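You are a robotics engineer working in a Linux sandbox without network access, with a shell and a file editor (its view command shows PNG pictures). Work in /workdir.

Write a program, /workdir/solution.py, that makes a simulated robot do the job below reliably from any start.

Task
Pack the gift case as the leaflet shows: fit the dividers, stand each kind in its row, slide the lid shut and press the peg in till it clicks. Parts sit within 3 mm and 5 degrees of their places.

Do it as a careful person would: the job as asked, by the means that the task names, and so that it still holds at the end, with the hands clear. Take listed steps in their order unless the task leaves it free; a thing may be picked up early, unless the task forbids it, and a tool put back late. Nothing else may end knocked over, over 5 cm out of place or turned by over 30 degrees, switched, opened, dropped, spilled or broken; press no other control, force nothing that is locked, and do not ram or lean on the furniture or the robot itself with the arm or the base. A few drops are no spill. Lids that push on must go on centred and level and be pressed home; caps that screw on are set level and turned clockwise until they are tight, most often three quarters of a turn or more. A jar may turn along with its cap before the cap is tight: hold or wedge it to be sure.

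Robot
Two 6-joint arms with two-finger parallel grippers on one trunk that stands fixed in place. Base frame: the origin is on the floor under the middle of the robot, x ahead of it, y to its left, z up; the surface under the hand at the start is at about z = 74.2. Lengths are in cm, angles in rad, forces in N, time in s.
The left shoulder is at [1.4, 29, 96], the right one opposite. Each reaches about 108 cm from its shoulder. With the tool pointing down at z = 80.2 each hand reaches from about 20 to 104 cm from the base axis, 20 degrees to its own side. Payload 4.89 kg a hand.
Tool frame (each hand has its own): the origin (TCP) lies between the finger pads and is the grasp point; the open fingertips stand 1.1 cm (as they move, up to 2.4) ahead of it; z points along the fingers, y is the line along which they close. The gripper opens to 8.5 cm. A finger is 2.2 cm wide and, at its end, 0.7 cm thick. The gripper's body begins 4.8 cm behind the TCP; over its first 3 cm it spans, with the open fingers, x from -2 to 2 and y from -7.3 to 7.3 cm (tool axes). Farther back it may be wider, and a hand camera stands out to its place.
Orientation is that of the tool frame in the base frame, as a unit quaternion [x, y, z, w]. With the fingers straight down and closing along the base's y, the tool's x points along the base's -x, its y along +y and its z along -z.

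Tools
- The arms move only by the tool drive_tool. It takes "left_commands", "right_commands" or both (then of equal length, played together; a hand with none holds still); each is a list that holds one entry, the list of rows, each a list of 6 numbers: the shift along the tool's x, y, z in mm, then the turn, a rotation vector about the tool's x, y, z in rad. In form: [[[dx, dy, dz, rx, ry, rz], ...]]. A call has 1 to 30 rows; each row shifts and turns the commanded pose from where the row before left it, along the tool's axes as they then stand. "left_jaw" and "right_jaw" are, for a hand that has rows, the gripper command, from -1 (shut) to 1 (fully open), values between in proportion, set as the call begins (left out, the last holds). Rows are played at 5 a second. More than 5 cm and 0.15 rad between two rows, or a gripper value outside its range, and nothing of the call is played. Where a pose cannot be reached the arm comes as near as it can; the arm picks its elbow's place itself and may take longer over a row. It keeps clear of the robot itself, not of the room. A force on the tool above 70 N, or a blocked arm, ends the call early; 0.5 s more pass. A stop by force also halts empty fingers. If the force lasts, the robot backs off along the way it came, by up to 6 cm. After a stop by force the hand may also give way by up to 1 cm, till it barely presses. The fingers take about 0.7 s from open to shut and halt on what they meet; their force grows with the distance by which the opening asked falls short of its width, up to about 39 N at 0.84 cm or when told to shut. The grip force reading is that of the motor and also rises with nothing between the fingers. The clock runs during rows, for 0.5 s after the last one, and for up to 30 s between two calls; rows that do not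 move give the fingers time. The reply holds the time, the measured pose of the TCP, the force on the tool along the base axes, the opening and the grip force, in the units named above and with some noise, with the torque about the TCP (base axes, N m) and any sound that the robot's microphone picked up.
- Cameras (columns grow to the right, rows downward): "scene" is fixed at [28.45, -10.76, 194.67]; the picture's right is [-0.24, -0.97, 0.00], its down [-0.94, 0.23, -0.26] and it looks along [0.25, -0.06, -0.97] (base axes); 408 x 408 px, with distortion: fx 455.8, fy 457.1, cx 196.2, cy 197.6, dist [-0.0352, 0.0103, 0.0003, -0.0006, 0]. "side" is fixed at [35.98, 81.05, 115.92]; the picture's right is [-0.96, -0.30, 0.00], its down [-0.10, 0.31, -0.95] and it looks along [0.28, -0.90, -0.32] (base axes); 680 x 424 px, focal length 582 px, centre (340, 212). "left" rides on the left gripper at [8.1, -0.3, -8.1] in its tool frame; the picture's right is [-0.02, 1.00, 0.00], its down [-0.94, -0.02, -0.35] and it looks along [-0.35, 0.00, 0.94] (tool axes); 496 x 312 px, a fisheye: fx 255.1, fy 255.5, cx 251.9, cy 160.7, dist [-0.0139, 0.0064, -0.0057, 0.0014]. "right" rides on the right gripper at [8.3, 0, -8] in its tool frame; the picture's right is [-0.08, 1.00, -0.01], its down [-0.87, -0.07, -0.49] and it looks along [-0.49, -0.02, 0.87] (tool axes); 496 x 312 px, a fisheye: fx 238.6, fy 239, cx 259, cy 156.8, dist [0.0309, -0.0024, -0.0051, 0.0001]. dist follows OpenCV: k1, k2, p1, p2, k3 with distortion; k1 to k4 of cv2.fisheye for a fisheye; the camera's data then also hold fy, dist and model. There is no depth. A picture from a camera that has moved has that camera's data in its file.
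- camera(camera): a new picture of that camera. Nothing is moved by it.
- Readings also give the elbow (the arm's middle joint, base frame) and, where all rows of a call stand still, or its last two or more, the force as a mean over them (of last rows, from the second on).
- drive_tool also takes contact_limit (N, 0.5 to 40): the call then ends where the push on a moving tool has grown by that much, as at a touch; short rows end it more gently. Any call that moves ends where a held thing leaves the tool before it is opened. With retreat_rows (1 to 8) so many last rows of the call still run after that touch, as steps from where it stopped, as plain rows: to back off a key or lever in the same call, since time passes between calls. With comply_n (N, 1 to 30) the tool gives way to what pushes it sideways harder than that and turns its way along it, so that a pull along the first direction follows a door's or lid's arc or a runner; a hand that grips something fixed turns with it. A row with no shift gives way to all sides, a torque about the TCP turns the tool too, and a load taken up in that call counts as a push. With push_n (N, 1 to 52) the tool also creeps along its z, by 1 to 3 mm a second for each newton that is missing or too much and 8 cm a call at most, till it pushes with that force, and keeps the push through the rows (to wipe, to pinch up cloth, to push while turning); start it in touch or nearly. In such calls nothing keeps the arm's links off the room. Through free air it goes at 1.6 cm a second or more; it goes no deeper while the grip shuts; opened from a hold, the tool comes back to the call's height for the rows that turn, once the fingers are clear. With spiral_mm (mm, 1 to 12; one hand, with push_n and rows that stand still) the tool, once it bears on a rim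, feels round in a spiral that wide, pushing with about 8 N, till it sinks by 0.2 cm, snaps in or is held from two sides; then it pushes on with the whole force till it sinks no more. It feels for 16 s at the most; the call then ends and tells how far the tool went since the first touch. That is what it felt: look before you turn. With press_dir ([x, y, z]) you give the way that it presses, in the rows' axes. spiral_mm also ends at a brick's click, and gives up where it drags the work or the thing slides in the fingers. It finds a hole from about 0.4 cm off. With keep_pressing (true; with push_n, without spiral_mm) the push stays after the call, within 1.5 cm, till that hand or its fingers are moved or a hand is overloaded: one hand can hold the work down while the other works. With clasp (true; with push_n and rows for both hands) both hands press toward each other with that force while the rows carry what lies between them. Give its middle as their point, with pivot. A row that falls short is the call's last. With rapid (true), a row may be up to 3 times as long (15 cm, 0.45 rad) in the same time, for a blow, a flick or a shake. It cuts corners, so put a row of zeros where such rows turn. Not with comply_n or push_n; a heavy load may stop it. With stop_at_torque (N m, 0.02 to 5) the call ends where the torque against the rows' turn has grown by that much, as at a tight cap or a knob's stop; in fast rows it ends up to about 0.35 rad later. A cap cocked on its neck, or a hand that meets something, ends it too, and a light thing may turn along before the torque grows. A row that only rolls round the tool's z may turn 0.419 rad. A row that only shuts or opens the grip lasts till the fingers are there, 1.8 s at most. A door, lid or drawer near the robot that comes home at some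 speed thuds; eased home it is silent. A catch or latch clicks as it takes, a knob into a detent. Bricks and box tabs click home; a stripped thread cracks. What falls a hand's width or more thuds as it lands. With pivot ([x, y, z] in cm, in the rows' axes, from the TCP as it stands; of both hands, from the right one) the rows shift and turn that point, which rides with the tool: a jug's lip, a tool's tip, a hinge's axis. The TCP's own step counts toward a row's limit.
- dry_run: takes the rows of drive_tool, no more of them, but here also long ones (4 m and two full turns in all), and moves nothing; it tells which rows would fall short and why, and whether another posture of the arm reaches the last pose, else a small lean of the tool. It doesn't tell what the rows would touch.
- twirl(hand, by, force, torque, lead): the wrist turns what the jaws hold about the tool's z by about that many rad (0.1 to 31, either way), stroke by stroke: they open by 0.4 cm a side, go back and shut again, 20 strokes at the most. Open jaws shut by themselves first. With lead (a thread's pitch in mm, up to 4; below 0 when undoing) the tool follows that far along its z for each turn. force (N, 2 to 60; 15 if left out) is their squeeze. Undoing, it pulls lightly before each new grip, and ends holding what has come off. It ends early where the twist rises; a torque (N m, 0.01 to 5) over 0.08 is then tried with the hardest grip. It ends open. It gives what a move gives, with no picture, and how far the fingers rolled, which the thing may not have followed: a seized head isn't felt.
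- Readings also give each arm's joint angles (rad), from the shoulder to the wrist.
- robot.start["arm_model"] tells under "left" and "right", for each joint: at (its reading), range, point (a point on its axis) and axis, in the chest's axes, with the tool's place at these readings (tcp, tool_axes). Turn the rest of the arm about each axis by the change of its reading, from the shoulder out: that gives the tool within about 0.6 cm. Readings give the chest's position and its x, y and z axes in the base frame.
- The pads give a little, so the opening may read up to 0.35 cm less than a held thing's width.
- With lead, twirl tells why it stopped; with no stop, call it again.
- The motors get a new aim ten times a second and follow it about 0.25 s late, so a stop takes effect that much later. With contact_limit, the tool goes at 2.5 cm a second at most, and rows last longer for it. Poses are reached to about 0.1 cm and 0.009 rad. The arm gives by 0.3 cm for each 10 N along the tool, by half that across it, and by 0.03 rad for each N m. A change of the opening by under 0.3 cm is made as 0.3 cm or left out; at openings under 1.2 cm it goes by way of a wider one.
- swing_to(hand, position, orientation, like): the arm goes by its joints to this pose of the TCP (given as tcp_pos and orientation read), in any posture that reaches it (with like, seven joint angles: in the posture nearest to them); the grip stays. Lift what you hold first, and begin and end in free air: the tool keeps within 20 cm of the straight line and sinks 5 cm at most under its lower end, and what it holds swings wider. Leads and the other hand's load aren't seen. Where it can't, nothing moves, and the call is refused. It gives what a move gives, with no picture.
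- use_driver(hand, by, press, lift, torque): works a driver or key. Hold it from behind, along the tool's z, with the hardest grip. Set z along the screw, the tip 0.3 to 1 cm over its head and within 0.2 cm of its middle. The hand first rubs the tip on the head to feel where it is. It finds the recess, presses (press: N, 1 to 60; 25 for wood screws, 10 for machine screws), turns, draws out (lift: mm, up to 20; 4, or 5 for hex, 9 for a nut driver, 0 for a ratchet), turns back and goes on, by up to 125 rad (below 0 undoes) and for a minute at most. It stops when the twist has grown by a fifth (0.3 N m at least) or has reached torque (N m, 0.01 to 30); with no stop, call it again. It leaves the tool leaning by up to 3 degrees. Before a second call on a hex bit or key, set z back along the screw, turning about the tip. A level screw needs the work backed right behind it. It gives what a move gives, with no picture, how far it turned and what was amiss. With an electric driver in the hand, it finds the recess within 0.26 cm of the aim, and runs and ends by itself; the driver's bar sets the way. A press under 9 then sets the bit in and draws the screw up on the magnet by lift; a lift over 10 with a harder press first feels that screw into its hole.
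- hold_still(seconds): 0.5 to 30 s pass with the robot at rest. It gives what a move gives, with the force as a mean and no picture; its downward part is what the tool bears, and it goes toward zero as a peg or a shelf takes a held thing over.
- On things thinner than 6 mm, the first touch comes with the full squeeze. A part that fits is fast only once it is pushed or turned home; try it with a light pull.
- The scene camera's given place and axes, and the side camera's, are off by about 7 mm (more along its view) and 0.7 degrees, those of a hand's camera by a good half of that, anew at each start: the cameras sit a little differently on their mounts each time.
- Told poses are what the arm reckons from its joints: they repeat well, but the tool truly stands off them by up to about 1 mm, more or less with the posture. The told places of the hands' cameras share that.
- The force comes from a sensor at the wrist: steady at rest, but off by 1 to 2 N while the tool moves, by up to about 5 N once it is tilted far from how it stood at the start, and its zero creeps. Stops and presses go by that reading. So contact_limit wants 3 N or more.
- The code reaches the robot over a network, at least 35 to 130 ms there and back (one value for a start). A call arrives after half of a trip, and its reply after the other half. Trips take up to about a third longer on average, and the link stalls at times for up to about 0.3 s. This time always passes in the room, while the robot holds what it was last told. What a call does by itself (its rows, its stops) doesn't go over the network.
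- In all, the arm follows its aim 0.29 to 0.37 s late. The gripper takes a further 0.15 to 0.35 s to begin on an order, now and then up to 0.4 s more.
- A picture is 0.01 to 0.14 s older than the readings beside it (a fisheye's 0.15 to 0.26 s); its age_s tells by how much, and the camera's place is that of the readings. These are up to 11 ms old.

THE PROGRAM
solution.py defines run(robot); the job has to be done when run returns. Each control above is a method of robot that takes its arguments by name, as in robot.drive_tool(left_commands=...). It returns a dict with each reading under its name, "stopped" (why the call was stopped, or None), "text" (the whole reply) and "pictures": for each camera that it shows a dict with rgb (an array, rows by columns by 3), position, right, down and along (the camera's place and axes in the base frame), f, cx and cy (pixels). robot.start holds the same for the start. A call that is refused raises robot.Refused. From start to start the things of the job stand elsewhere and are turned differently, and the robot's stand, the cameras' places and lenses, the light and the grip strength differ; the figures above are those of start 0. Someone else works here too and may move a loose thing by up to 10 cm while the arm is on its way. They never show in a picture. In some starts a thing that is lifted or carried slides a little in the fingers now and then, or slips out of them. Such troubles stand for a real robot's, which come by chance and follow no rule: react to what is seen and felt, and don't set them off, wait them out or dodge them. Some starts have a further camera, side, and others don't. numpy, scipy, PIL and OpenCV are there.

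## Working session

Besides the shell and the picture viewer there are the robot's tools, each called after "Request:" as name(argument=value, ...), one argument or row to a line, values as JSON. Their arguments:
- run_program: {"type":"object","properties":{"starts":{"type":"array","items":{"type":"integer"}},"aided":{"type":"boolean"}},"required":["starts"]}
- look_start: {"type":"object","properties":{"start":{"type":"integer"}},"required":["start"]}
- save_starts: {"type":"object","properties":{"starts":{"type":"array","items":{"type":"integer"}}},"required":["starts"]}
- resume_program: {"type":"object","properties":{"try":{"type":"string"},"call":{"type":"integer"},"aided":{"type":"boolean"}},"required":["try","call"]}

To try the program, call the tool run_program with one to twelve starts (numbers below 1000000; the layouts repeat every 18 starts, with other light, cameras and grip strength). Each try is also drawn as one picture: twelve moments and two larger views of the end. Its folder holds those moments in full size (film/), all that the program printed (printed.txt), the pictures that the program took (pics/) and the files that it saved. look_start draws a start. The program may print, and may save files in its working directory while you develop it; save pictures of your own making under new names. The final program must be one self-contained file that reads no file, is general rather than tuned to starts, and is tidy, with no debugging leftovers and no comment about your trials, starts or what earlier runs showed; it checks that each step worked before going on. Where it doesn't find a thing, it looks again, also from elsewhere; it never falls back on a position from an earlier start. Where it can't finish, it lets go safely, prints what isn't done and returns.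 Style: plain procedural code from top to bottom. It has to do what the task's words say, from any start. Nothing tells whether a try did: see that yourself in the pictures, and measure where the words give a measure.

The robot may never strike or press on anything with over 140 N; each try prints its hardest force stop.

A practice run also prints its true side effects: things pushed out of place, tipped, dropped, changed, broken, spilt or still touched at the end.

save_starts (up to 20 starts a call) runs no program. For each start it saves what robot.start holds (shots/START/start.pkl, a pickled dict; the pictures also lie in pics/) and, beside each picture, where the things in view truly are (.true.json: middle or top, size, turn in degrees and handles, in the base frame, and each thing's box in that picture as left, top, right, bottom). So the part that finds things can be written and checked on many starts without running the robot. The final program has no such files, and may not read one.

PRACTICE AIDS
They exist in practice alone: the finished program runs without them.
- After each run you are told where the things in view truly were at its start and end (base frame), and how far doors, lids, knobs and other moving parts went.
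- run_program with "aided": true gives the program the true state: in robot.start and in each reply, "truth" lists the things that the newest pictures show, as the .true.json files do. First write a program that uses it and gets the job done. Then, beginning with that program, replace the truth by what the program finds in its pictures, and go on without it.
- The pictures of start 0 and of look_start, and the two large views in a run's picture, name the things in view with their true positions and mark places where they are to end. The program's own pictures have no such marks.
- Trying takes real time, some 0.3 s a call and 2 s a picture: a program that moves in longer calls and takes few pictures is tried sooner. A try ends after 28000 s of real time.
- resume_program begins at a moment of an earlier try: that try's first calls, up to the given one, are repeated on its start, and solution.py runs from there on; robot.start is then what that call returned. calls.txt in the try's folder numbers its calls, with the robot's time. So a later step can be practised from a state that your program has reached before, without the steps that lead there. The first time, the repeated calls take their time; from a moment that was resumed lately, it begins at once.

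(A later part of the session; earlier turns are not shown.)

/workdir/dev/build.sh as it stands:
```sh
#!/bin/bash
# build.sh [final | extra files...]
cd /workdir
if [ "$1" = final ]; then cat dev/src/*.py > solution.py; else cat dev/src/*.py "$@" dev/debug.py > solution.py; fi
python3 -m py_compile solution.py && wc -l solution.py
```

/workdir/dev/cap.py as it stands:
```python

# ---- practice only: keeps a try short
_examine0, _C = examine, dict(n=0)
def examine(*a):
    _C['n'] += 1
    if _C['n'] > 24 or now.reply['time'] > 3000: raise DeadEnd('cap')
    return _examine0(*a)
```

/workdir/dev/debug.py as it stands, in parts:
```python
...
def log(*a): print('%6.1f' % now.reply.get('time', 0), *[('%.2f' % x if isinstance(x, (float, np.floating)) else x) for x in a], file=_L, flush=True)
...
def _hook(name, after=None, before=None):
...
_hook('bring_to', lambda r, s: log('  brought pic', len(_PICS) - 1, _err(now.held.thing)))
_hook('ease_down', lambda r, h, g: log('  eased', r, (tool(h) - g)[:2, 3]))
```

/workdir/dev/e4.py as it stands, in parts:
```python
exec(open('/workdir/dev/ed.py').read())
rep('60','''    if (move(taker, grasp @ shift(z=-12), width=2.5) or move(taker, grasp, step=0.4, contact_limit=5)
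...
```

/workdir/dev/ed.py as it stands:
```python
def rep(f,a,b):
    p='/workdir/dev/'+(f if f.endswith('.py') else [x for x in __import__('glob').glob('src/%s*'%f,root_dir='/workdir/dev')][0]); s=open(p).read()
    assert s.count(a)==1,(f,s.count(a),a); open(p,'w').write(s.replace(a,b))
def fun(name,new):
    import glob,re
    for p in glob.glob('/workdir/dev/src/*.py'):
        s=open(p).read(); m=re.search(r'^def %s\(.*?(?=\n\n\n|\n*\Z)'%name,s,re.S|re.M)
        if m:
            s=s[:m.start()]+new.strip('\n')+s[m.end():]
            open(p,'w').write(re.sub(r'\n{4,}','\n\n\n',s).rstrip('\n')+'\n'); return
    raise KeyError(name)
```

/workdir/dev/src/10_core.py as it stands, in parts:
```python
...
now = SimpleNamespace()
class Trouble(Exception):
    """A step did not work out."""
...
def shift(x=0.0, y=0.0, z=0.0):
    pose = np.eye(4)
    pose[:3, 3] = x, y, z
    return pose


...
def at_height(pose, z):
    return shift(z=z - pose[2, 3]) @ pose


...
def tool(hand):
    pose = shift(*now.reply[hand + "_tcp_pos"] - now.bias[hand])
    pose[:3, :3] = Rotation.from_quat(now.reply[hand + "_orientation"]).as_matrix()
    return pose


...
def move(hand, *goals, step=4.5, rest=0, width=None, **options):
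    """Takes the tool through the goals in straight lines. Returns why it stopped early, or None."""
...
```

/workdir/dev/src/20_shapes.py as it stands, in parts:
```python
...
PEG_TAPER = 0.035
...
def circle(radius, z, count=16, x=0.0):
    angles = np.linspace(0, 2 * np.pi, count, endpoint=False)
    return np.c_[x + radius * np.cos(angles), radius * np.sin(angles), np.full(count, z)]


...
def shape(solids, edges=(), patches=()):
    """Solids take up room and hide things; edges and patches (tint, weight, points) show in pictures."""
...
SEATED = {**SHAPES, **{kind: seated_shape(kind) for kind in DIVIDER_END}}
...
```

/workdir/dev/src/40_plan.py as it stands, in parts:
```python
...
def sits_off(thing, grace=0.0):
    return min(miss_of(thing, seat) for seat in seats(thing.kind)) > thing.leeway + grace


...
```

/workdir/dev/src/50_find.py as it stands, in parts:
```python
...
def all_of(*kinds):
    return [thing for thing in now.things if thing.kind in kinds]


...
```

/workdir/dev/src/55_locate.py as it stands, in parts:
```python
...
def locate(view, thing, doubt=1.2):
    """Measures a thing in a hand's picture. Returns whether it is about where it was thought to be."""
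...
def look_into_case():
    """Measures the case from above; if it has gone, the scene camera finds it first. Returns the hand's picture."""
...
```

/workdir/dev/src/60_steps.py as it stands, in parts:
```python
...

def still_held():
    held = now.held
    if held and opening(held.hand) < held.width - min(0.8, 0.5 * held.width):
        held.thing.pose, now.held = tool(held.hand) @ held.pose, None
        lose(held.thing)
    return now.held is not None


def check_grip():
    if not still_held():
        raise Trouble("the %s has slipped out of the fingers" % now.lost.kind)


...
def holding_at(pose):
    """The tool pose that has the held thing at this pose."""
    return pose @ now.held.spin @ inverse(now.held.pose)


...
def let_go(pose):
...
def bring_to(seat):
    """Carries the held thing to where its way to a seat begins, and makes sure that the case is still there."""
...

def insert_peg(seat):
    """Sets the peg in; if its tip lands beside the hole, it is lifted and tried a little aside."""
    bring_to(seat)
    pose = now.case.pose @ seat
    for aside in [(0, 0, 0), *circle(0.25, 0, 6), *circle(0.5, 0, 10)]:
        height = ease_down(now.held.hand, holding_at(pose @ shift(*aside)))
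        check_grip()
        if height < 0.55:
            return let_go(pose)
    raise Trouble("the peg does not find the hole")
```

Request:
resume_program(
  try="021_start299",
  call=524,
  aided=true,
)

```text
start 299: the program ran to its end; ended at 1345 s after 200 calls; force stops 0; side effects: the hand isn't clear of yd case lid; picture: runs/022_start299/film.png
truly, at the start (base frame, cm): pine gift case middle [69.0, 1.1, 79.8], turned -80.0 degrees; long divider middle [72.4, 34.0, 77.4], turned 88.0 degrees; short divider middle [79.2, 33.7, 77.4], turned 88.0 degrees; long divider middle [75.8, 33.8, 77.4], turned -92.0 degrees; short divider middle [82.5, 33.6, 77.4], turned 88.0 degrees; small oil bottle middle [51.3, 14.4, 78.4], turned 35.0 degrees; small oil bottle middle [51.2, 40.4, 78.4], turned -84.0 degrees; small oil bottle middle [59.8, -31.8, 78.4], turned -160.0 degrees; small honey jar middle [84.1, 14.6, 78.2], turned -18.0 degrees; small honey jar middle [71.9, -42.8, 78.2], turned 39.0 degrees; small honey jar middle [55.0, 26.8, 78.2], turned 60.0 degrees; round paprika tin middle [64.3, 19.3, 78.2], turned 37.0 degrees; round paprika tin middle [54.7, -15.6, 78.2], turned 123.0 degrees; round paprika tin middle [57.9, -23.8, 78.2], turned -135.0 degrees; sliding lid middle [99.8, -22.4, 75.7], turned -73.0 degrees; red locking peg middle [68.1, -18.3, 75.2], turned -33.0 degrees
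truly, at the end (base frame, cm): pine gift case middle [69.1, 1.1, 79.8], turned -80.0 degrees; long divider middle [65.8, 0.9, 77.6], turned 100.0 degrees; short divider middle [68.3, 5.0, 77.6], turned 11.0 degrees; long divider middle [72.1, 2.1, 77.6], turned -80.0 degrees; short divider middle [69.6, -2.0, 77.6], turned 10.0 degrees; small oil bottle middle [75.4, 2.6, 79.2], turned 15.0 degrees; small oil bottle middle [76.7, -4.3, 79.2], turned -118.0 degrees; small oil bottle middle [74.1, 9.6, 79.2], turned -116.0 degrees; small honey jar middle [69.0, 1.4, 79.0], turned -24.0 degrees; small honey jar middle [70.3, -5.6, 79.0], turned -15.0 degrees; small honey jar middle [67.8, 8.2, 79.0], turned -10.0 degrees; round paprika tin middle [62.6, 0.3, 79.0], turned 92.0 degrees; round paprika tin middle [61.4, 7.1, 79.0], turned 99.0 degrees; round paprika tin middle [63.9, -6.8, 79.0], turned -80.0 degrees; sliding lid middle [69.2, 0.5, 85.2], turned -80.0 degrees; red locking peg middle [70.2, -5.3, 86.2], turned 76.0 degrees
                            ^^^^^^^^^^^^^
AttributeError: 'NoneType' object has no attribute 'pose'
```

```bash
cd /workdir; grep -v "eased\|touch" runs/022_start299/log.txt | awk '/ASIDE/{n=0} {n++; if (n<=3 || n%4==0 || /\]\]/ || !/^ *\[/) print}' | cut -c1-130 | head -100
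```

```text
 996.2 FETCH peg [ 58.39 -18.45]
 999.2   locate peg right pic 0 True 3.26 err [-0.1   0.1  -0.08] tilt 90.0/92
1006.8   locate peg right pic 1 True 3.26 err [-0.01  0.19 -0.08] tilt 90.0/92
1012.6  gripped peg right cost 3.36 w 1.77 1.75 slack 2.40 hold [-1.53  0.    3.96] [ 0.52 -0.   -0.85]
1024.5   brought pic 2 err [-0.11  0.01 -0.2 ] tilt 0.2/2
1038.4 ASIDE (0, 0) 0.08 6 
 [[-0.05 -0.    0.34 -0.47  0.46  0.23]
 [-0.06 -0.01  0.35 -0.42 -0.31  2.45]
 [-0.08  0.01  0.25  1.26 -1.81  3.16]
 [-0.06  0.    0.08 -0.46 -0.52  3.24]]
1055.6 ASIDE (0.1, 0) -0.02 8 
 [[ 0.04 -0.02  0.38  0.08  0.68  0.38]
 [ 0.04 -0.02  0.38  0.13 -0.02  2.81]
 [ 0.05 -0.02  0.3   0.13  0.05  3.45]
 [ 0.02 -0.04 -0.02  0.11  0.11  3.48]]
1072.2 ASIDE (-0.1, 0) 0.06 8 
 [[-0.12 -0.02  0.49 -0.49 -0.53  1.49]
 [-0.1  -0.02  0.46 -0.36 -0.22  3.13]
 [-0.11  0.01  0.36 -0.67 -0.06  3.95]
 [-0.11 -0.02  0.07 -0.5   0.37  4.1 ]]
1091.4 ASIDE (0, 0.1) 0.03 10 
 [[-0.13  0.07  0.6  -0.05 -0.57 -0.07]
 [-0.12  0.07  0.55 -0.14 -0.52  1.71]
 [-0.14  0.11  0.48 -0.45 -0.22  2.56]
 [-0.12  0.08  0.18  0.18  1.99  3.63]
 [-0.14  0.09  0.02 -0.27 -0.59  3.54]]
1118.5 ASIDE (0, -0.1) 0.53 16 
 [[-0.03 -0.09  1.13 -0.12 -0.26  0.78]
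 [-0.05 -0.1   1.13 -0.33 -0.43  2.89]
 [-0.05 -0.09  1.13 -0.47 -0.81  5.1 ]
 [-0.13 -0.14  0.58 -0.13 -0.08  0.67]
 [-0.14 -0.13  0.53  0.23  1.13  5.39]
 [-0.13 -0.14  0.54 -0.45 -0.54  5.68]]
1144.9 ASIDE (0.2, 0) 1.13 16 
 [[ 0.14 -0.09  1.12  0.15  0.15  1.02]
 [ 0.14 -0.09  1.12  0.09 -0.7   3.42]
 [ 0.14 -0.07  1.12  0.03 -0.85  5.57]
 [ 0.14 -0.05  1.13  0.11 -0.28  5.53]
 [ 0.15 -0.05  1.12 -0.02 -0.41  5.57]
 [ 0.17 -0.04  1.12 -0.   -0.45  5.57]]
1162.2 ASIDE (-0.2, 0) 0.07 9 
 [[-0.21 -0.1   0.54 -0.29  0.09  1.28]
 [-0.22 -0.12  0.54 -0.57 -0.26  3.63]
 [-0.22 -0.01  0.41  0.89  1.3   3.65]
 [-0.24 -0.02  0.19  0.01  0.27  4.17]
 [-0.21 -0.02  0.07 -0.01  0.31  4.12]]
1189.1 ASIDE (0, 0.2) 1.14 16 
 [[-0.02  0.24  1.14  0.22  0.37  1.  ]
 [-0.02  0.25  1.15 -0.18 -0.11  2.99]
 [-0.01  0.26  1.15 -0.33 -0.52  5.27]
 [-0.02  0.25  1.14  0.21  1.29  5.02]
 [-0.05  0.26  1.15  1.35 -1.83  7.66]
 [-0.05  0.26  1.14  0.53  0.95  7.04]]
1215.1 ASIDE (0, -0.2) 0.54 16 
 [[ 0.02 -0.25  1.12  0.13  0.17  0.85]
 [ 0.01 -0.25  1.12 -0.11 -0.44  3.01]
 [ 0.   -0.24  1.12 -0.22 -0.77  5.25]
 [-0.01 -0.26  1.12  0.49  1.5   5.17]
 [-0.01 -0.23  0.53 -0.12  0.1   1.06]
 [-0.03 -0.22  0.54 -0.28 -0.89  5.48]]
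1241.7 ASIDE (0.3, 0) 1.13 16 
 [[ 0.2  -0.04  1.11  0.16  0.29  0.89]
 [ 0.24  0.05  1.13 -0.56 -1.05  2.97]
 [ 0.24  0.03  1.13  0.42  1.57  5.04]
 [ 0.23  0.04  1.14 -0.4  -0.87  7.24]
 [ 0.23  0.03  1.13  0.26  1.64  5.14]
 [ 0.21  0.06  1.13  1.2  -2.41  7.28]]
1263.4 ASIDE (-0.3, 0) 0.10 13 
 [[-0.31 -0.09  1.03 -0.17 -0.07  0.39]
 [-0.37 -0.02  1.    0.54 -0.23  1.2 ]
 [-0.35 -0.01  0.77  0.25 -0.22  0.64]
 [-0.36 -0.01  0.43 -0.71  0.09  3.22]
 [-0.32 -0.01  0.11  1.23 -1.45  3.91]
 [-0.32 -0.01  0.09  0.51  1.64  3.36]]
1290.8 ASIDE (0, 0.3) 1.14 16 
 [[-0.08  0.26  1.14 -0.29  0.54  0.7 ]
 [-0.1   0.25  1.15 -0.23  0.09  2.65]
 [-0.09  0.26  1.14  1.32 -1.49  5.39]
 [-0.1   0.28  1.15  0.24  1.26  4.46]
 [-0.1   0.28  1.15  0.27  1.23  4.54]
 [-0.1   0.28  1.15 -0.35 -0.14  4.97]]
1316.9 ASIDE (0, -0.3) 1.16 16 
 [[-0.04 -0.37  1.16  0.4  -0.27  1.31]
 [-0.03 -0.35  1.16  0.03 -0.41  3.  ]
 [-0.03 -0.36  1.16 -0.13 -0.73  5.21]
 [-0.02 -0.32  1.16  0.52  1.14  7.08]
 [-0.03 -0.31  1.16  0.37  1.24  5.24]
 [-0.03 -0.3   1.16 -0.21 -0.97  7.05]]
1342.6 ASIDE (0, 0) 1.13 16 
 [[ 0.01 -0.04  1.13  0.03 -0.13  0.56]
 [ 0.01 -0.03  1.13 -0.07  0.06  2.73]
 [-0.01 -0.03  1.13 -0.22 -0.35  4.99]
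 [-0.01 -0.02  1.13  0.5   2.1   4.92]
 [-0.03 -0.02  1.13  0.48  1.78  6.96]
 [-0.04 -0.02  1.13  0.43  1.73  6.96]]
1344.9 Traceback (most recent call last):
  File "solution.py", line 2121, in run
    try: _run(_R(robot))
         ~~~~^^^^^^^^^^^
  File "solution.py", line 2062, in run
```

```bash
cd /workdir; cat > /tmp/e.py <<'E'
exec(open('/workdir/dev/ed.py').read())
fun('ease_down','')
fun('insert_peg','''
def insert_peg(seat):
    """Sets the peg in; if its tip lands beside the hole, it is lifted and tried a little aside."""
    hand = now.held.hand
    bring_to(seat)
    pose = now.case.pose @ seat
    for aside in [(0, 0, 0), *-circle(0.17, 0, 6), *-circle(0.34, 0, 12)]:
        goal = holding_at(pose @ shift(*aside))
        move(hand, at_height(now.aim[hand], goal[2, 3] + 2.2), shift(z=2.2) @ goal, step=0.3, rest=2)
        move(hand, shift(z=-0.2) @ goal, step=0.06, contact_limit=8)
        check_grip()
        if tool(hand)[2, 3] < goal[2, 3] + 0.3:
            return let_go(pose)
    raise Trouble("the peg does not find the hole")
''')
rep('70','''    still_held()
    look_into_case()
''','''    still_held()
    view = look_into_case()
    for lid in all_of("lid"):
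        if lid.packed and locate(view, lid):
            lid.astray = sits_off(lid)
''')
rep('debug.py',"_hook('ease_down', lambda r, h, g: log('  eased', r, (tool(h) - g)[:2, 3]))","_hook('let_go', None, lambda p: now.held.thing.kind == 'peg' and log('  peg let go', (tool(now.held.hand) - holding_at(p))[:3, 3] @ now.case.pose[:3, :3]))")
E
python3 /tmp/e.py; dev/build.sh dev/cap.py
```

```text
2109 solution.py
```

Request:
run_program(
  starts=[289,291,293,295,298,299,300,301,304,305],
  aided=true,
)

```text
start 289: the program ran to its end; ended at 1245 s after 630 calls; force stops 0; side effects: none; picture: runs/023_start289/film.png
truly, at the start (base frame, cm): pine gift case middle [67.5, 7.0, 80.1], turned -90.0 degrees; long divider middle [67.2, 31.4, 77.6], turned 92.0 degrees; short divider middle [74.1, 31.5, 77.6], turned 92.0 degrees; long divider middle [70.7, 31.4, 77.6], turned 92.0 degrees; short divider middle [77.6, 31.6, 77.6], turned 92.0 degrees; small oil bottle middle [45.6, 39.2, 78.7], turned -119.0 degrees; small oil bottle middle [54.0, 36.9, 78.7], turned 7.0 degrees; small oil bottle middle [50.3, -31.8, 78.7], turned 24.0 degrees; small honey jar middle [49.0, -15.6, 78.4], turned 60.0 degrees; small honey jar middle [58.5, -15.0, 78.4], turned -58.0 degrees; small honey jar middle [83.3, 37.7, 78.4], turned 37.0 degrees; round paprika tin middle [84.2, 27.0, 78.4], turned -162.0 degrees; round paprika tin middle [50.7, 4.9, 78.4], turned 23.0 degrees; round paprika tin middle [50.4, 18.4, 78.4], turned 10.0 degrees; sliding lid middle [85.0, -29.9, 75.8], turned 110.0 degrees; red locking peg middle [50.9, -23.2, 75.3], turned -137.0 degrees
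truly, at the end (base frame, cm): pine gift case middle [67.5, 7.0, 80.1], turned -90.0 degrees; long divider middle [64.2, 7.4, 77.8], turned 90.0 degrees; short divider middle [67.5, 11.0, 77.8], turned 0.0 degrees; long divider middle [70.9, 7.4, 77.8], turned -90.0 degrees; short divider middle [67.5, 3.8, 77.8], turned -180.0 degrees; small oil bottle middle [74.2, 14.7, 79.5], turned -89.0 degrees; small oil bottle middle [74.3, 0.2, 79.5], turned -58.0 degrees; small oil bottle middle [74.2, 7.4, 79.5], turned 25.0 degrees; small honey jar middle [67.6, 14.6, 79.3], turned -20.0 degrees; small honey jar middle [67.6, 0.0, 79.3], turned -57.0 degrees; small honey jar middle [67.6, 7.2, 79.3], turned 38.0 degrees; round paprika tin middle [60.9, 7.3, 79.3], turned -161.0 degrees; round paprika tin middle [60.9, 0.1, 79.3], turned 68.0 degrees; round paprika tin middle [60.9, 14.6, 79.3], turned 6.0 degrees; sliding lid middle [67.4, 6.4, 85.6], turned -90.0 degrees; red locking peg middle [67.6, -4.3, 84.6], turned -79.0 degrees

start 291: the program ran to its end; ended at 1334 s after 693 calls; force stops 0; side effects: none; picture: runs/023_start291/film.png
truly, at the start (base frame, cm): pine gift case middle [75.8, -2.4, 79.4], turned -83.0 degrees; long divider middle [75.2, 30.5, 76.8], turned 81.0 degrees; short divider middle [82.3, 29.4, 76.8], turned 81.0 degrees; long divider middle [78.7, 29.9, 76.8], turned 81.0 degrees; short divider middle [85.8, 28.8, 76.8], turned 81.0 degrees; small oil bottle middle [57.5, -13.6, 78.0], turned -158.0 degrees; small oil bottle middle [69.3, 32.7, 78.0], turned -5.0 degrees; small oil bottle middle [54.9, -0.5, 78.0], turned 0.0 degrees; small honey jar middle [53.4, 24.4, 77.7], turned -161.0 degrees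; small honey jar middle [56.6, -24.3, 77.7], turned -80.0 degrees; small honey jar middle [54.9, 15.6, 77.7], turned 5.0 degrees; round paprika tin middle [52.2, 8.7, 77.7], turned 145.0 degrees; round paprika tin middle [58.4, -35.7, 77.7], turned -34.0 degrees; round paprika tin middle [55.7, 35.1, 77.7], turned -136.0 degrees; sliding lid middle [97.4, -29.2, 75.0], turned -180.0 degrees; red locking peg middle [75.5, -36.0, 74.5], turned -17.0 degrees
truly, at the end (base frame, cm): pine gift case middle [75.9, -2.4, 79.4], turned -83.0 degrees; long divider middle [79.3, -1.7, 77.0], turned 97.0 degrees; short divider middle [75.5, 1.6, 77.0], turned 7.0 degrees; long divider middle [72.5, -2.5, 77.0], turned 97.0 degrees; short divider middle [76.4, -5.8, 77.0], turned 7.0 degrees; small oil bottle middle [83.6, -8.7, 78.8], turned 175.0 degrees; small oil bottle middle [82.7, -1.2, 78.8], turned -10.0 degrees; small oil bottle middle [81.8, 6.1, 78.8], turned 2.0 degrees; small honey jar middle [75.0, 5.4, 78.6], turned 126.0 degrees; small honey jar middle [76.8, -9.5, 78.6], turned -21.0 degrees; small honey jar middle [75.9, -2.0, 78.6], turned 2.0 degrees; round paprika tin middle [69.0, -3.0, 78.6], turned 152.0 degrees; round paprika tin middle [70.1, -10.3, 78.6], turned 17.0 degrees; round paprika tin middle [68.3, 4.6, 78.6], turned -164.0 degrees; sliding lid middle [76.1, -3.0, 85.1], turned -83.0 degrees; red locking peg middle [77.3, -14.0, 84.1], turned -92.0 degrees

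start 293: the program ran to its end; ended at 1061 s after 542 calls; force stops 0; side effects: none; picture: runs/023_start293/film.png
truly, at the start (base frame, cm): pine gift case middle [78.3, -13.9, 80.2], turned 175.0 degrees; long divider middle [82.2, 17.5, 77.9], turned 89.0 degrees; short divider middle [88.7, 17.4, 77.9], turned 89.0 degrees; long divider middle [85.5, 17.5, 77.9], turned 89.0 degrees; short divider middle [91.9, 17.4, 77.9], turned 89.0 degrees; small oil bottle middle [73.7, 3.6, 78.9], turned -134.0 degrees; small oil bottle middle [74.3, 17.6, 78.9], turned 49.0 degrees; small oil bottle middle [57.8, -49.1, 78.9], turned -11.0 degrees; small honey jar middle [61.1, -33.9, 78.7], turned -149.0 degrees; small honey jar middle [54.3, -31.1, 78.7], turned 173.0 degrees; small honey jar middle [75.6, 28.9, 78.7], turned 45.0 degrees; round paprika tin middle [102.6, 5.6, 78.7], turned -180.0 degrees; round paprika tin middle [60.9, -2.1, 78.7], turned -37.0 degrees; round paprika tin middle [58.6, -22.5, 78.7], turned -97.0 degrees; sliding lid middle [88.8, -41.4, 76.3], turned 2.0 degrees; red locking peg middle [68.3, -40.0, 75.8], turned -105.0 degrees
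truly, at the end (base frame, cm): pine gift case middle [78.3, -13.9, 80.2], turned 175.0 degrees; long divider middle [78.8, -10.8, 78.1], turned 175.0 degrees; short divider middle [82.0, -14.1, 78.1], turned 85.0 degrees; long divider middle [78.3, -17.0, 78.1], turned 175.0 degrees; short divider middle [75.2, -13.6, 78.1], turned 85.0 degrees; small oil bottle middle [71.3, -19.6, 79.7], turned -39.0 degrees; small oil bottle middle [78.1, -20.1, 79.7], turned 94.0 degrees; small oil bottle middle [84.8, -20.6, 79.7], turned -65.0 degrees; small honey jar middle [71.9, -13.3, 79.5], turned -149.0 degrees; small honey jar middle [85.3, -14.5, 79.5], turned 138.0 degrees; small honey jar middle [78.5, -13.9, 79.5], turned 25.0 degrees; round paprika tin middle [79.1, -7.7, 79.5], turned -129.0 degrees; round paprika tin middle [72.4, -7.1, 79.5], turned -92.0 degrees; round paprika tin middle [85.9, -8.3, 79.5], turned -52.0 degrees; sliding lid middle [77.6, -13.8, 85.4], turned 175.0 degrees; red locking peg middle [67.8, -13.0, 84.5], turned -175.0 degrees

start 295: the program ran to its end; ended at 1031 s after 533 calls; force stops 0; side effects: none; picture: runs/023_start295/film.png
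truly, at the start (base frame, cm): pine gift case middle [77.0, -13.4, 79.4], turned -75.0 degrees; long divider middle [84.3, 18.1, 76.9], turned 63.0 degrees; short divider middle [90.5, 15.0, 76.9], turned 63.0 degrees; long divider middle [87.4, 16.5, 76.9], turned 63.0 degrees; short divider middle [93.6, 13.4, 76.9], turned 63.0 degrees; small oil bottle middle [70.7, 20.7, 78.1], turned -109.0 degrees; small oil bottle middle [54.5, -30.4, 78.1], turned 2.0 degrees; small oil bottle middle [57.1, -5.1, 78.1], turned -149.0 degrees; small honey jar middle [61.4, 24.7, 77.8], turned 179.0 degrees; small honey jar middle [65.0, -29.6, 77.8], turned -18.0 degrees; small honey jar middle [56.4, 5.9, 77.8], turned 172.0 degrees; round paprika tin middle [71.3, 8.6, 77.8], turned -125.0 degrees; round paprika tin middle [56.8, -51.3, 77.8], turned -111.0 degrees; round paprika tin middle [58.7, 13.5, 77.8], turned -97.0 degrees; sliding lid middle [81.9, -46.5, 75.2], turned -91.0 degrees; red locking peg middle [66.4, -40.8, 74.7], turned -103.0 degrees
truly, at the end (base frame, cm): pine gift case middle [77.0, -13.4, 79.4], turned -75.0 degrees; long divider middle [73.6, -13.9, 77.1], turned -76.0 degrees; short divider middle [75.9, -9.5, 77.1], turned 15.0 degrees; long divider middle [80.1, -12.2, 77.1], turned 104.0 degrees; short divider middle [77.7, -16.6, 77.1], turned 15.0 degrees; small oil bottle middle [83.4, -11.4, 78.9], turned -111.0 degrees; small oil bottle middle [81.5, -4.4, 78.9], turned 42.0 degrees; small oil bottle middle [85.1, -18.6, 78.9], turned 150.0 degrees; small honey jar middle [76.9, -13.1, 78.6], turned 178.0 degrees; small honey jar middle [75.1, -6.1, 78.6], turned 56.0 degrees; small honey jar middle [78.8, -20.1, 78.6], turned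 161.0 degrees; round paprika tin middle [70.4, -14.7, 78.6], turned -171.0 degrees; round paprika tin middle [72.3, -21.8, 78.6], turned -51.0 degrees; round paprika tin middle [68.6, -7.6, 78.6], turned -123.0 degrees; sliding lid middle [77.2, -14.0, 85.0], turned -75.0 degrees; red locking peg middle [79.8, -24.4, 84.0], turned -84.0 degrees

start 298: the program ran to its end; ended at 1904 s after 1052 calls; force stops 0; side effects: yd case peg on the floor; picture: runs/023_start298/film.png
truly, at the start (base frame, cm): pine gift case middle [67.3, -41.1, 78.7], turned -126.0 degrees; long divider middle [80.4, -14.1, 76.4], turned 39.0 degrees; short divider middle [84.5, -19.1, 76.4], turned 39.0 degrees; long divider middle [82.4, -16.6, 76.4], turned 39.0 degrees; short divider middle [86.5, -21.7, 76.4], turned 39.0 degrees; small oil bottle middle [29.6, -64.0, 77.5], turned 29.0 degrees; small oil bottle middle [92.7, -40.9, 77.5], turned 38.0 degrees; small oil bottle middle [46.3, -40.3, 77.5], turned -128.0 degrees; small honey jar middle [47.8, -53.9, 77.2], turned -154.0 degrees; small honey jar middle [101.0, -33.5, 77.2], turned 135.0 degrees; small honey jar middle [72.2, -7.4, 77.2], turned 56.0 degrees; round paprika tin middle [52.0, -31.4, 77.2], turned 105.0 degrees; round paprika tin middle [104.6, -18.6, 77.2], turned 27.0 degrees; round paprika tin middle [83.4, 7.8, 77.2], turned -135.0 degrees; sliding lid middle [62.9, -74.6, 74.8], turned 145.0 degrees; red locking peg middle [44.2, -46.7, 74.3], turned -4.0 degrees
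truly, at the end (base frame, cm): pine gift case middle [67.3, -41.1, 78.7], turned -126.0 degrees; long divider middle [65.0, -39.1, 76.6], turned 54.0 degrees; short divider middle [69.5, -38.2, 76.6], turned -36.0 degrees; long divider middle [70.0, -42.7, 76.6], turned 54.0 degrees; short divider middle [65.5, -43.6, 76.6], turned -36.0 degrees; small oil bottle middle [72.4, -44.5, 78.2], turned 4.0 degrees; small oil bottle middle [68.5, -49.9, 78.2], turned -43.0 degrees; small oil bottle middle [76.4, -39.1, 78.2], turned -89.0 degrees; small honey jar middle [71.4, -35.3, 78.0], turned -85.0 degrees; small honey jar middle [67.6, -40.9, 78.0], turned 134.0 degrees; small honey jar middle [63.5, -46.3, 78.0], turned 55.0 degrees; round paprika tin middle [66.6, -31.7, 78.0], turned 23.0 degrees; round paprika tin middle [62.3, -37.2, 78.0], turned 132.0 degrees; round paprika tin middle [58.5, -42.7, 78.0], turned -26.0 degrees; sliding lid middle [66.9, -41.5, 83.9], turned -126.0 degrees
Stopped: cap. Not done: peg, locking.

start 299: the program ran to its end; ended at 1280 s after 689 calls; force stops 0; side effects: yd case block was pushed out of place; picture: runs/023_start299/film.png
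truly, at the start (base frame, cm): pine gift case middle [69.0, 1.1, 79.8], turned -80.0 degrees; long divider middle [72.4, 34.0, 77.4], turned 88.0 degrees; short divider middle [79.2, 33.7, 77.4], turned 88.0 degrees; long divider middle [75.8, 33.8, 77.4], turned -92.0 degrees; short divider middle [82.5, 33.6, 77.4], turned 88.0 degrees; small oil bottle middle [51.3, 14.4, 78.4], turned 35.0 degrees; small oil bottle middle [51.2, 40.4, 78.4], turned -84.0 degrees; small oil bottle middle [59.8, -31.8, 78.4], turned -160.0 degrees; small honey jar middle [84.1, 14.6, 78.2], turned -18.0 degrees; small honey jar middle [71.9, -42.8, 78.2], turned 39.0 degrees; small honey jar middle [55.0, 26.8, 78.2], turned 60.0 degrees; round paprika tin middle [64.3, 19.3, 78.2], turned 37.0 degrees; round paprika tin middle [54.7, -15.6, 78.2], turned 123.0 degrees; round paprika tin middle [57.9, -23.8, 78.2], turned -135.0 degrees; sliding lid middle [99.8, -22.4, 75.7], turned -73.0 degrees; red locking peg middle [68.1, -18.3, 75.2], turned -33.0 degrees
truly, at the end (base frame, cm): pine gift case middle [69.0, 1.2, 79.8], turned -80.0 degrees; long divider middle [65.8, 0.9, 77.6], turned 100.0 degrees; short divider middle [68.4, 4.9, 77.6], turned 10.0 degrees; long divider middle [72.1, 2.0, 77.6], turned -80.0 degrees; short divider middle [69.6, -2.0, 77.6], turned 10.0 degrees; small oil bottle middle [75.4, 2.7, 79.2], turned 36.0 degrees; small oil bottle middle [73.9, 9.5, 79.2], turned -83.0 degrees; small oil bottle middle [76.6, -4.4, 79.2], turned 176.0 degrees; small honey jar middle [68.9, 1.4, 79.0], turned -18.0 degrees; small honey jar middle [70.4, -5.5, 79.0], turned -97.0 degrees; small honey jar middle [67.7, 8.4, 79.0], turned -10.0 degrees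; round paprika tin middle [61.5, 7.3, 79.0], turned 62.0 degrees; round paprika tin middle [62.6, 0.3, 79.0], turned 129.0 degrees; round paprika tin middle [63.9, -6.7, 79.0], turned -80.0 degrees; sliding lid middle [69.2, 0.6, 85.2], turned -80.0 degrees; red locking peg middle [71.0, -9.7, 84.2], turned -71.0 degrees

start 300: the program ran to its end; ended at 1159 s after 607 calls; force stops 0; side effects: none; picture: runs/023_start300/film.png
truly, at the start (base frame, cm): pine gift case middle [80.5, 8.2, 80.1], turned 111.0 degrees; long divider middle [65.1, 42.1, 77.6], turned 94.0 degrees; short divider middle [72.0, 42.6, 77.6], turned 94.0 degrees; long divider middle [68.5, 42.4, 77.6], turned 94.0 degrees; short divider middle [75.4, 42.9, 77.6], turned 94.0 degrees; small oil bottle middle [50.1, 33.7, 78.7], turned 54.0 degrees; small oil bottle middle [61.3, 22.1, 78.7], turned 15.0 degrees; small oil bottle middle [57.0, 38.8, 78.7], turned 32.0 degrees; small honey jar middle [62.7, 4.9, 78.5], turned -63.0 degrees; small honey jar middle [47.2, 47.9, 78.5], turned -39.0 degrees; small honey jar middle [53.8, 12.7, 78.5], turned 13.0 degrees; round paprika tin middle [69.6, -8.4, 78.5], turned 4.0 degrees; round paprika tin middle [58.1, -0.3, 78.5], turned 165.0 degrees; round paprika tin middle [68.2, -34.7, 78.5], turned 104.0 degrees; sliding lid middle [95.8, -22.3, 75.9], turned -94.0 degrees; red locking peg middle [76.5, -11.1, 75.4], turned -147.0 degrees
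truly, at the end (base frame, cm): pine gift case middle [80.5, 8.2, 80.1], turned 111.0 degrees; long divider middle [83.8, 9.1, 77.8], turned 111.0 degrees; short divider middle [82.0, 4.6, 77.8], turned 21.0 degrees; long divider middle [77.6, 6.8, 77.8], turned 111.0 degrees; short divider middle [79.4, 11.3, 77.8], turned 21.0 degrees; small oil bottle middle [77.1, -1.2, 79.5], turned 55.0 degrees; small oil bottle middle [74.4, 5.5, 79.5], turned 11.0 degrees; small oil bottle middle [71.9, 12.2, 79.5], turned 8.0 degrees; small honey jar middle [80.7, 7.9, 79.3], turned -62.0 degrees; small honey jar middle [83.1, 1.2, 79.3], turned -113.0 degrees; small honey jar middle [78.1, 14.5, 79.3], turned 13.0 degrees; round paprika tin middle [84.1, 16.9, 79.3], turned 70.0 degrees; round paprika tin middle [89.3, 3.5, 79.3], turned 166.0 degrees; round paprika tin middle [86.8, 10.3, 79.3], turned 125.0 degrees; sliding lid middle [80.4, 8.8, 85.6], turned 111.0 degrees; red locking peg middle [76.5, 18.7, 84.6], turned 119.0 degrees

start 301: the program ran to its end; ended at 1213 s after 629 calls; force stops 0; side effects: none; picture: runs/023_start301/film.png
truly, at the start (base frame, cm): pine gift case middle [79.8, -11.6, 79.6], turned -114.0 degrees; long divider middle [86.8, 14.8, 76.9], turned 67.0 degrees; short divider middle [93.5, 11.9, 76.9], turned 67.0 degrees; long divider middle [90.1, 13.4, 76.9], turned 67.0 degrees; short divider middle [96.9, 10.5, 76.9], turned 67.0 degrees; small oil bottle middle [60.2, -44.2, 78.1], turned 75.0 degrees; small oil bottle middle [59.7, -18.6, 78.1], turned 82.0 degrees; small oil bottle middle [100.0, -14.9, 78.1], turned -57.0 degrees; small honey jar middle [59.2, -35.8, 77.8], turned -75.0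 degrees; small honey jar middle [98.7, -30.0, 77.8], turned -110.0 degrees; small honey jar middle [67.2, -26.5, 77.8], turned 96.0 degrees; round paprika tin middle [76.1, 11.5, 77.8], turned -14.0 degrees; round paprika tin middle [76.8, 20.6, 77.8], turned -124.0 degrees; round paprika tin middle [79.1, 34.8, 77.8], turned -158.0 degrees; sliding lid middle [90.0, -50.6, 75.1], turned -131.0 degrees; red locking peg middle [59.5, -56.8, 74.6], turned 140.0 degrees
truly, at the end (base frame, cm): pine gift case middle [74.9, -9.2, 79.6], turned -114.0 degrees; long divider middle [71.9, -7.4, 77.1], turned 66.0 degrees; short divider middle [76.6, -5.3, 77.1], turned -24.0 degrees; long divider middle [78.2, -10.3, 77.1], turned 66.0 degrees; short divider middle [73.5, -12.3, 77.1], turned -24.0 degrees; small oil bottle middle [84.5, -4.7, 79.0], turned 96.0 degrees; small oil bottle middle [78.4, -18.6, 79.0], turned 63.0 degrees; small oil bottle middle [81.5, -11.7, 79.0], turned -86.0 degrees; small honey jar middle [78.2, -1.9, 78.7], turned -10.0 degrees; small honey jar middle [75.1, -8.8, 78.7], turned -109.0 degrees; small honey jar middle [71.9, -15.9, 78.7], turned 92.0 degrees; round paprika tin middle [68.6, -6.0, 78.7], turned -73.0 degrees; round paprika tin middle [65.5, -13.0, 78.7], turned -48.0 degrees; round paprika tin middle [71.9, 0.9, 78.7], turned 143.0 degrees; sliding lid middle [74.6, -9.7, 85.4], turned -114.0 degrees; red locking peg middle [70.1, -20.0, 84.3], turned -108.0 degrees

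start 304: the program ran to its end; ended at 1062 s after 553 calls; force stops 0; side effects: none; picture: runs/023_start304/film.png
truly, at the start (base frame, cm): pine gift case middle [77.1, -5.8, 80.2], turned -97.0 degrees; long divider middle [84.1, 20.6, 77.5], turned 84.0 degrees; short divider middle [91.5, 19.9, 77.5], turned 84.0 degrees; long divider middle [87.8, 20.3, 77.5], turned 84.0 degrees; short divider middle [95.1, 19.5, 77.5], turned 84.0 degrees; small oil bottle middle [61.8, -30.5, 78.7], turned 125.0 degrees; small oil bottle middle [69.5, 25.8, 78.7], turned 114.0 degrees; small oil bottle middle [64.3, 13.5, 78.7], turned -173.0 degrees; small honey jar middle [70.1, -30.3, 78.5], turned -95.0 degrees; small honey jar middle [59.3, -1.0, 78.5], turned -134.0 degrees; small honey jar middle [60.6, -46.3, 78.5], turned 94.0 degrees; round paprika tin middle [70.6, 36.8, 78.5], turned 82.0 degrees; round paprika tin middle [59.8, -13.0, 78.5], turned -25.0 degrees; round paprika tin middle [93.8, -1.8, 78.5], turned 29.0 degrees; sliding lid middle [88.3, -41.6, 75.7], turned -162.0 degrees; red locking peg middle [71.6, -47.8, 75.2], turned 32.0 degrees
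truly, at the end (base frame, cm): pine gift case middle [77.1, -5.8, 80.2], turned -97.0 degrees; long divider middle [73.6, -5.1, 77.8], turned 83.0 degrees; short divider middle [77.5, -1.7, 77.8], turned 173.0 degrees; long divider middle [80.6, -5.9, 77.8], turned 83.0 degrees; short divider middle [76.7, -9.3, 77.8], turned 173.0 degrees; small oil bottle middle [85.2, 1.4, 79.6], turned 158.0 degrees; small oil bottle middle [84.3, -6.3, 79.6], turned 97.0 degrees; small oil bottle middle [83.2, -14.0, 79.6], turned 111.0 degrees; small honey jar middle [77.2, -5.4, 79.3], turned -97.0 degrees; small honey jar middle [78.1, 2.3, 79.3], turned 150.0 degrees; small honey jar middle [76.2, -13.1, 79.3], turned 147.0 degrees; round paprika tin middle [71.1, 3.1, 79.3], turned 35.0 degrees; round paprika tin middle [69.2, -12.2, 79.3], turned 13.0 degrees; round paprika tin middle [70.1, -4.5, 79.3], turned -179.0 degrees; sliding lid middle [77.1, -6.4, 86.1], turned -97.0 degrees; red locking peg middle [75.6, -17.7, 85.0], turned -97.0 degrees

start 305: the program ran to its end; ended at 940 s after 517 calls; force stops 0; side effects: none; picture: runs/023_start305/film.png
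truly, at the start (base frame, cm): pine gift case middle [61.0, 14.5, 79.9], turned -71.0 degrees; long divider middle [59.5, 39.6, 77.5], turned 108.0 degrees; short divider middle [65.5, 42.3, 77.5], turned 108.0 degrees; long divider middle [62.7, 40.7, 77.5], turned 108.0 degrees; short divider middle [69.0, 42.7, 77.5], turned 108.0 degrees; small oil bottle middle [50.6, 31.4, 78.5], turned -163.0 degrees; small oil bottle middle [63.7, -6.4, 78.5], turned 174.0 degrees; small oil bottle middle [37.9, 51.6, 78.5], turned -43.0 degrees; small honey jar middle [48.8, -0.2, 78.3], turned -8.0 degrees; small honey jar middle [62.8, -28.2, 78.3], turned 8.0 degrees; small honey jar middle [46.3, 9.7, 78.3], turned 32.0 degrees; round paprika tin middle [59.4, 60.2, 78.3], turned 6.0 degrees; round paprika tin middle [76.4, 43.1, 78.3], turned -156.0 degrees; round paprika tin middle [45.7, 40.1, 78.3], turned 78.0 degrees; sliding lid middle [95.3, -2.5, 75.8], turned -9.0 degrees; red locking peg middle [57.1, -12.9, 75.3], turned -101.0 degrees
truly, at the end (base frame, cm): pine gift case middle [61.1, 14.5, 79.9], turned -71.0 degrees; long divider middle [58.0, 13.7, 77.7], turned 109.0 degrees; short divider middle [59.8, 18.1, 77.7], turned -161.0 degrees; long divider middle [64.0, 15.8, 77.7], turned 109.0 degrees; short divider middle [62.1, 11.4, 77.7], turned -161.0 degrees; small oil bottle middle [64.7, 23.2, 79.3], turned -124.0 degrees; small oil bottle middle [67.0, 16.7, 79.3], turned -158.0 degrees; small oil bottle middle [69.1, 10.3, 79.3], turned -122.0 degrees; small honey jar middle [63.1, 8.3, 79.1], turned -50.0 degrees; small honey jar middle [61.1, 14.8, 79.1], turned 7.0 degrees; small honey jar middle [58.8, 21.3, 79.1], turned -39.0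 degrees; round paprika tin middle [57.1, 6.2, 79.1], turned 90.0 degrees; round paprika tin middle [54.9, 12.7, 79.1], turned 163.0 degrees; round paprika tin middle [52.7, 19.3, 79.1], turned 57.0 degrees; sliding lid middle [61.3, 14.0, 85.2], turned -71.0 degrees; red locking peg middle [64.5, 4.3, 84.2], turned -62.0 degrees
```

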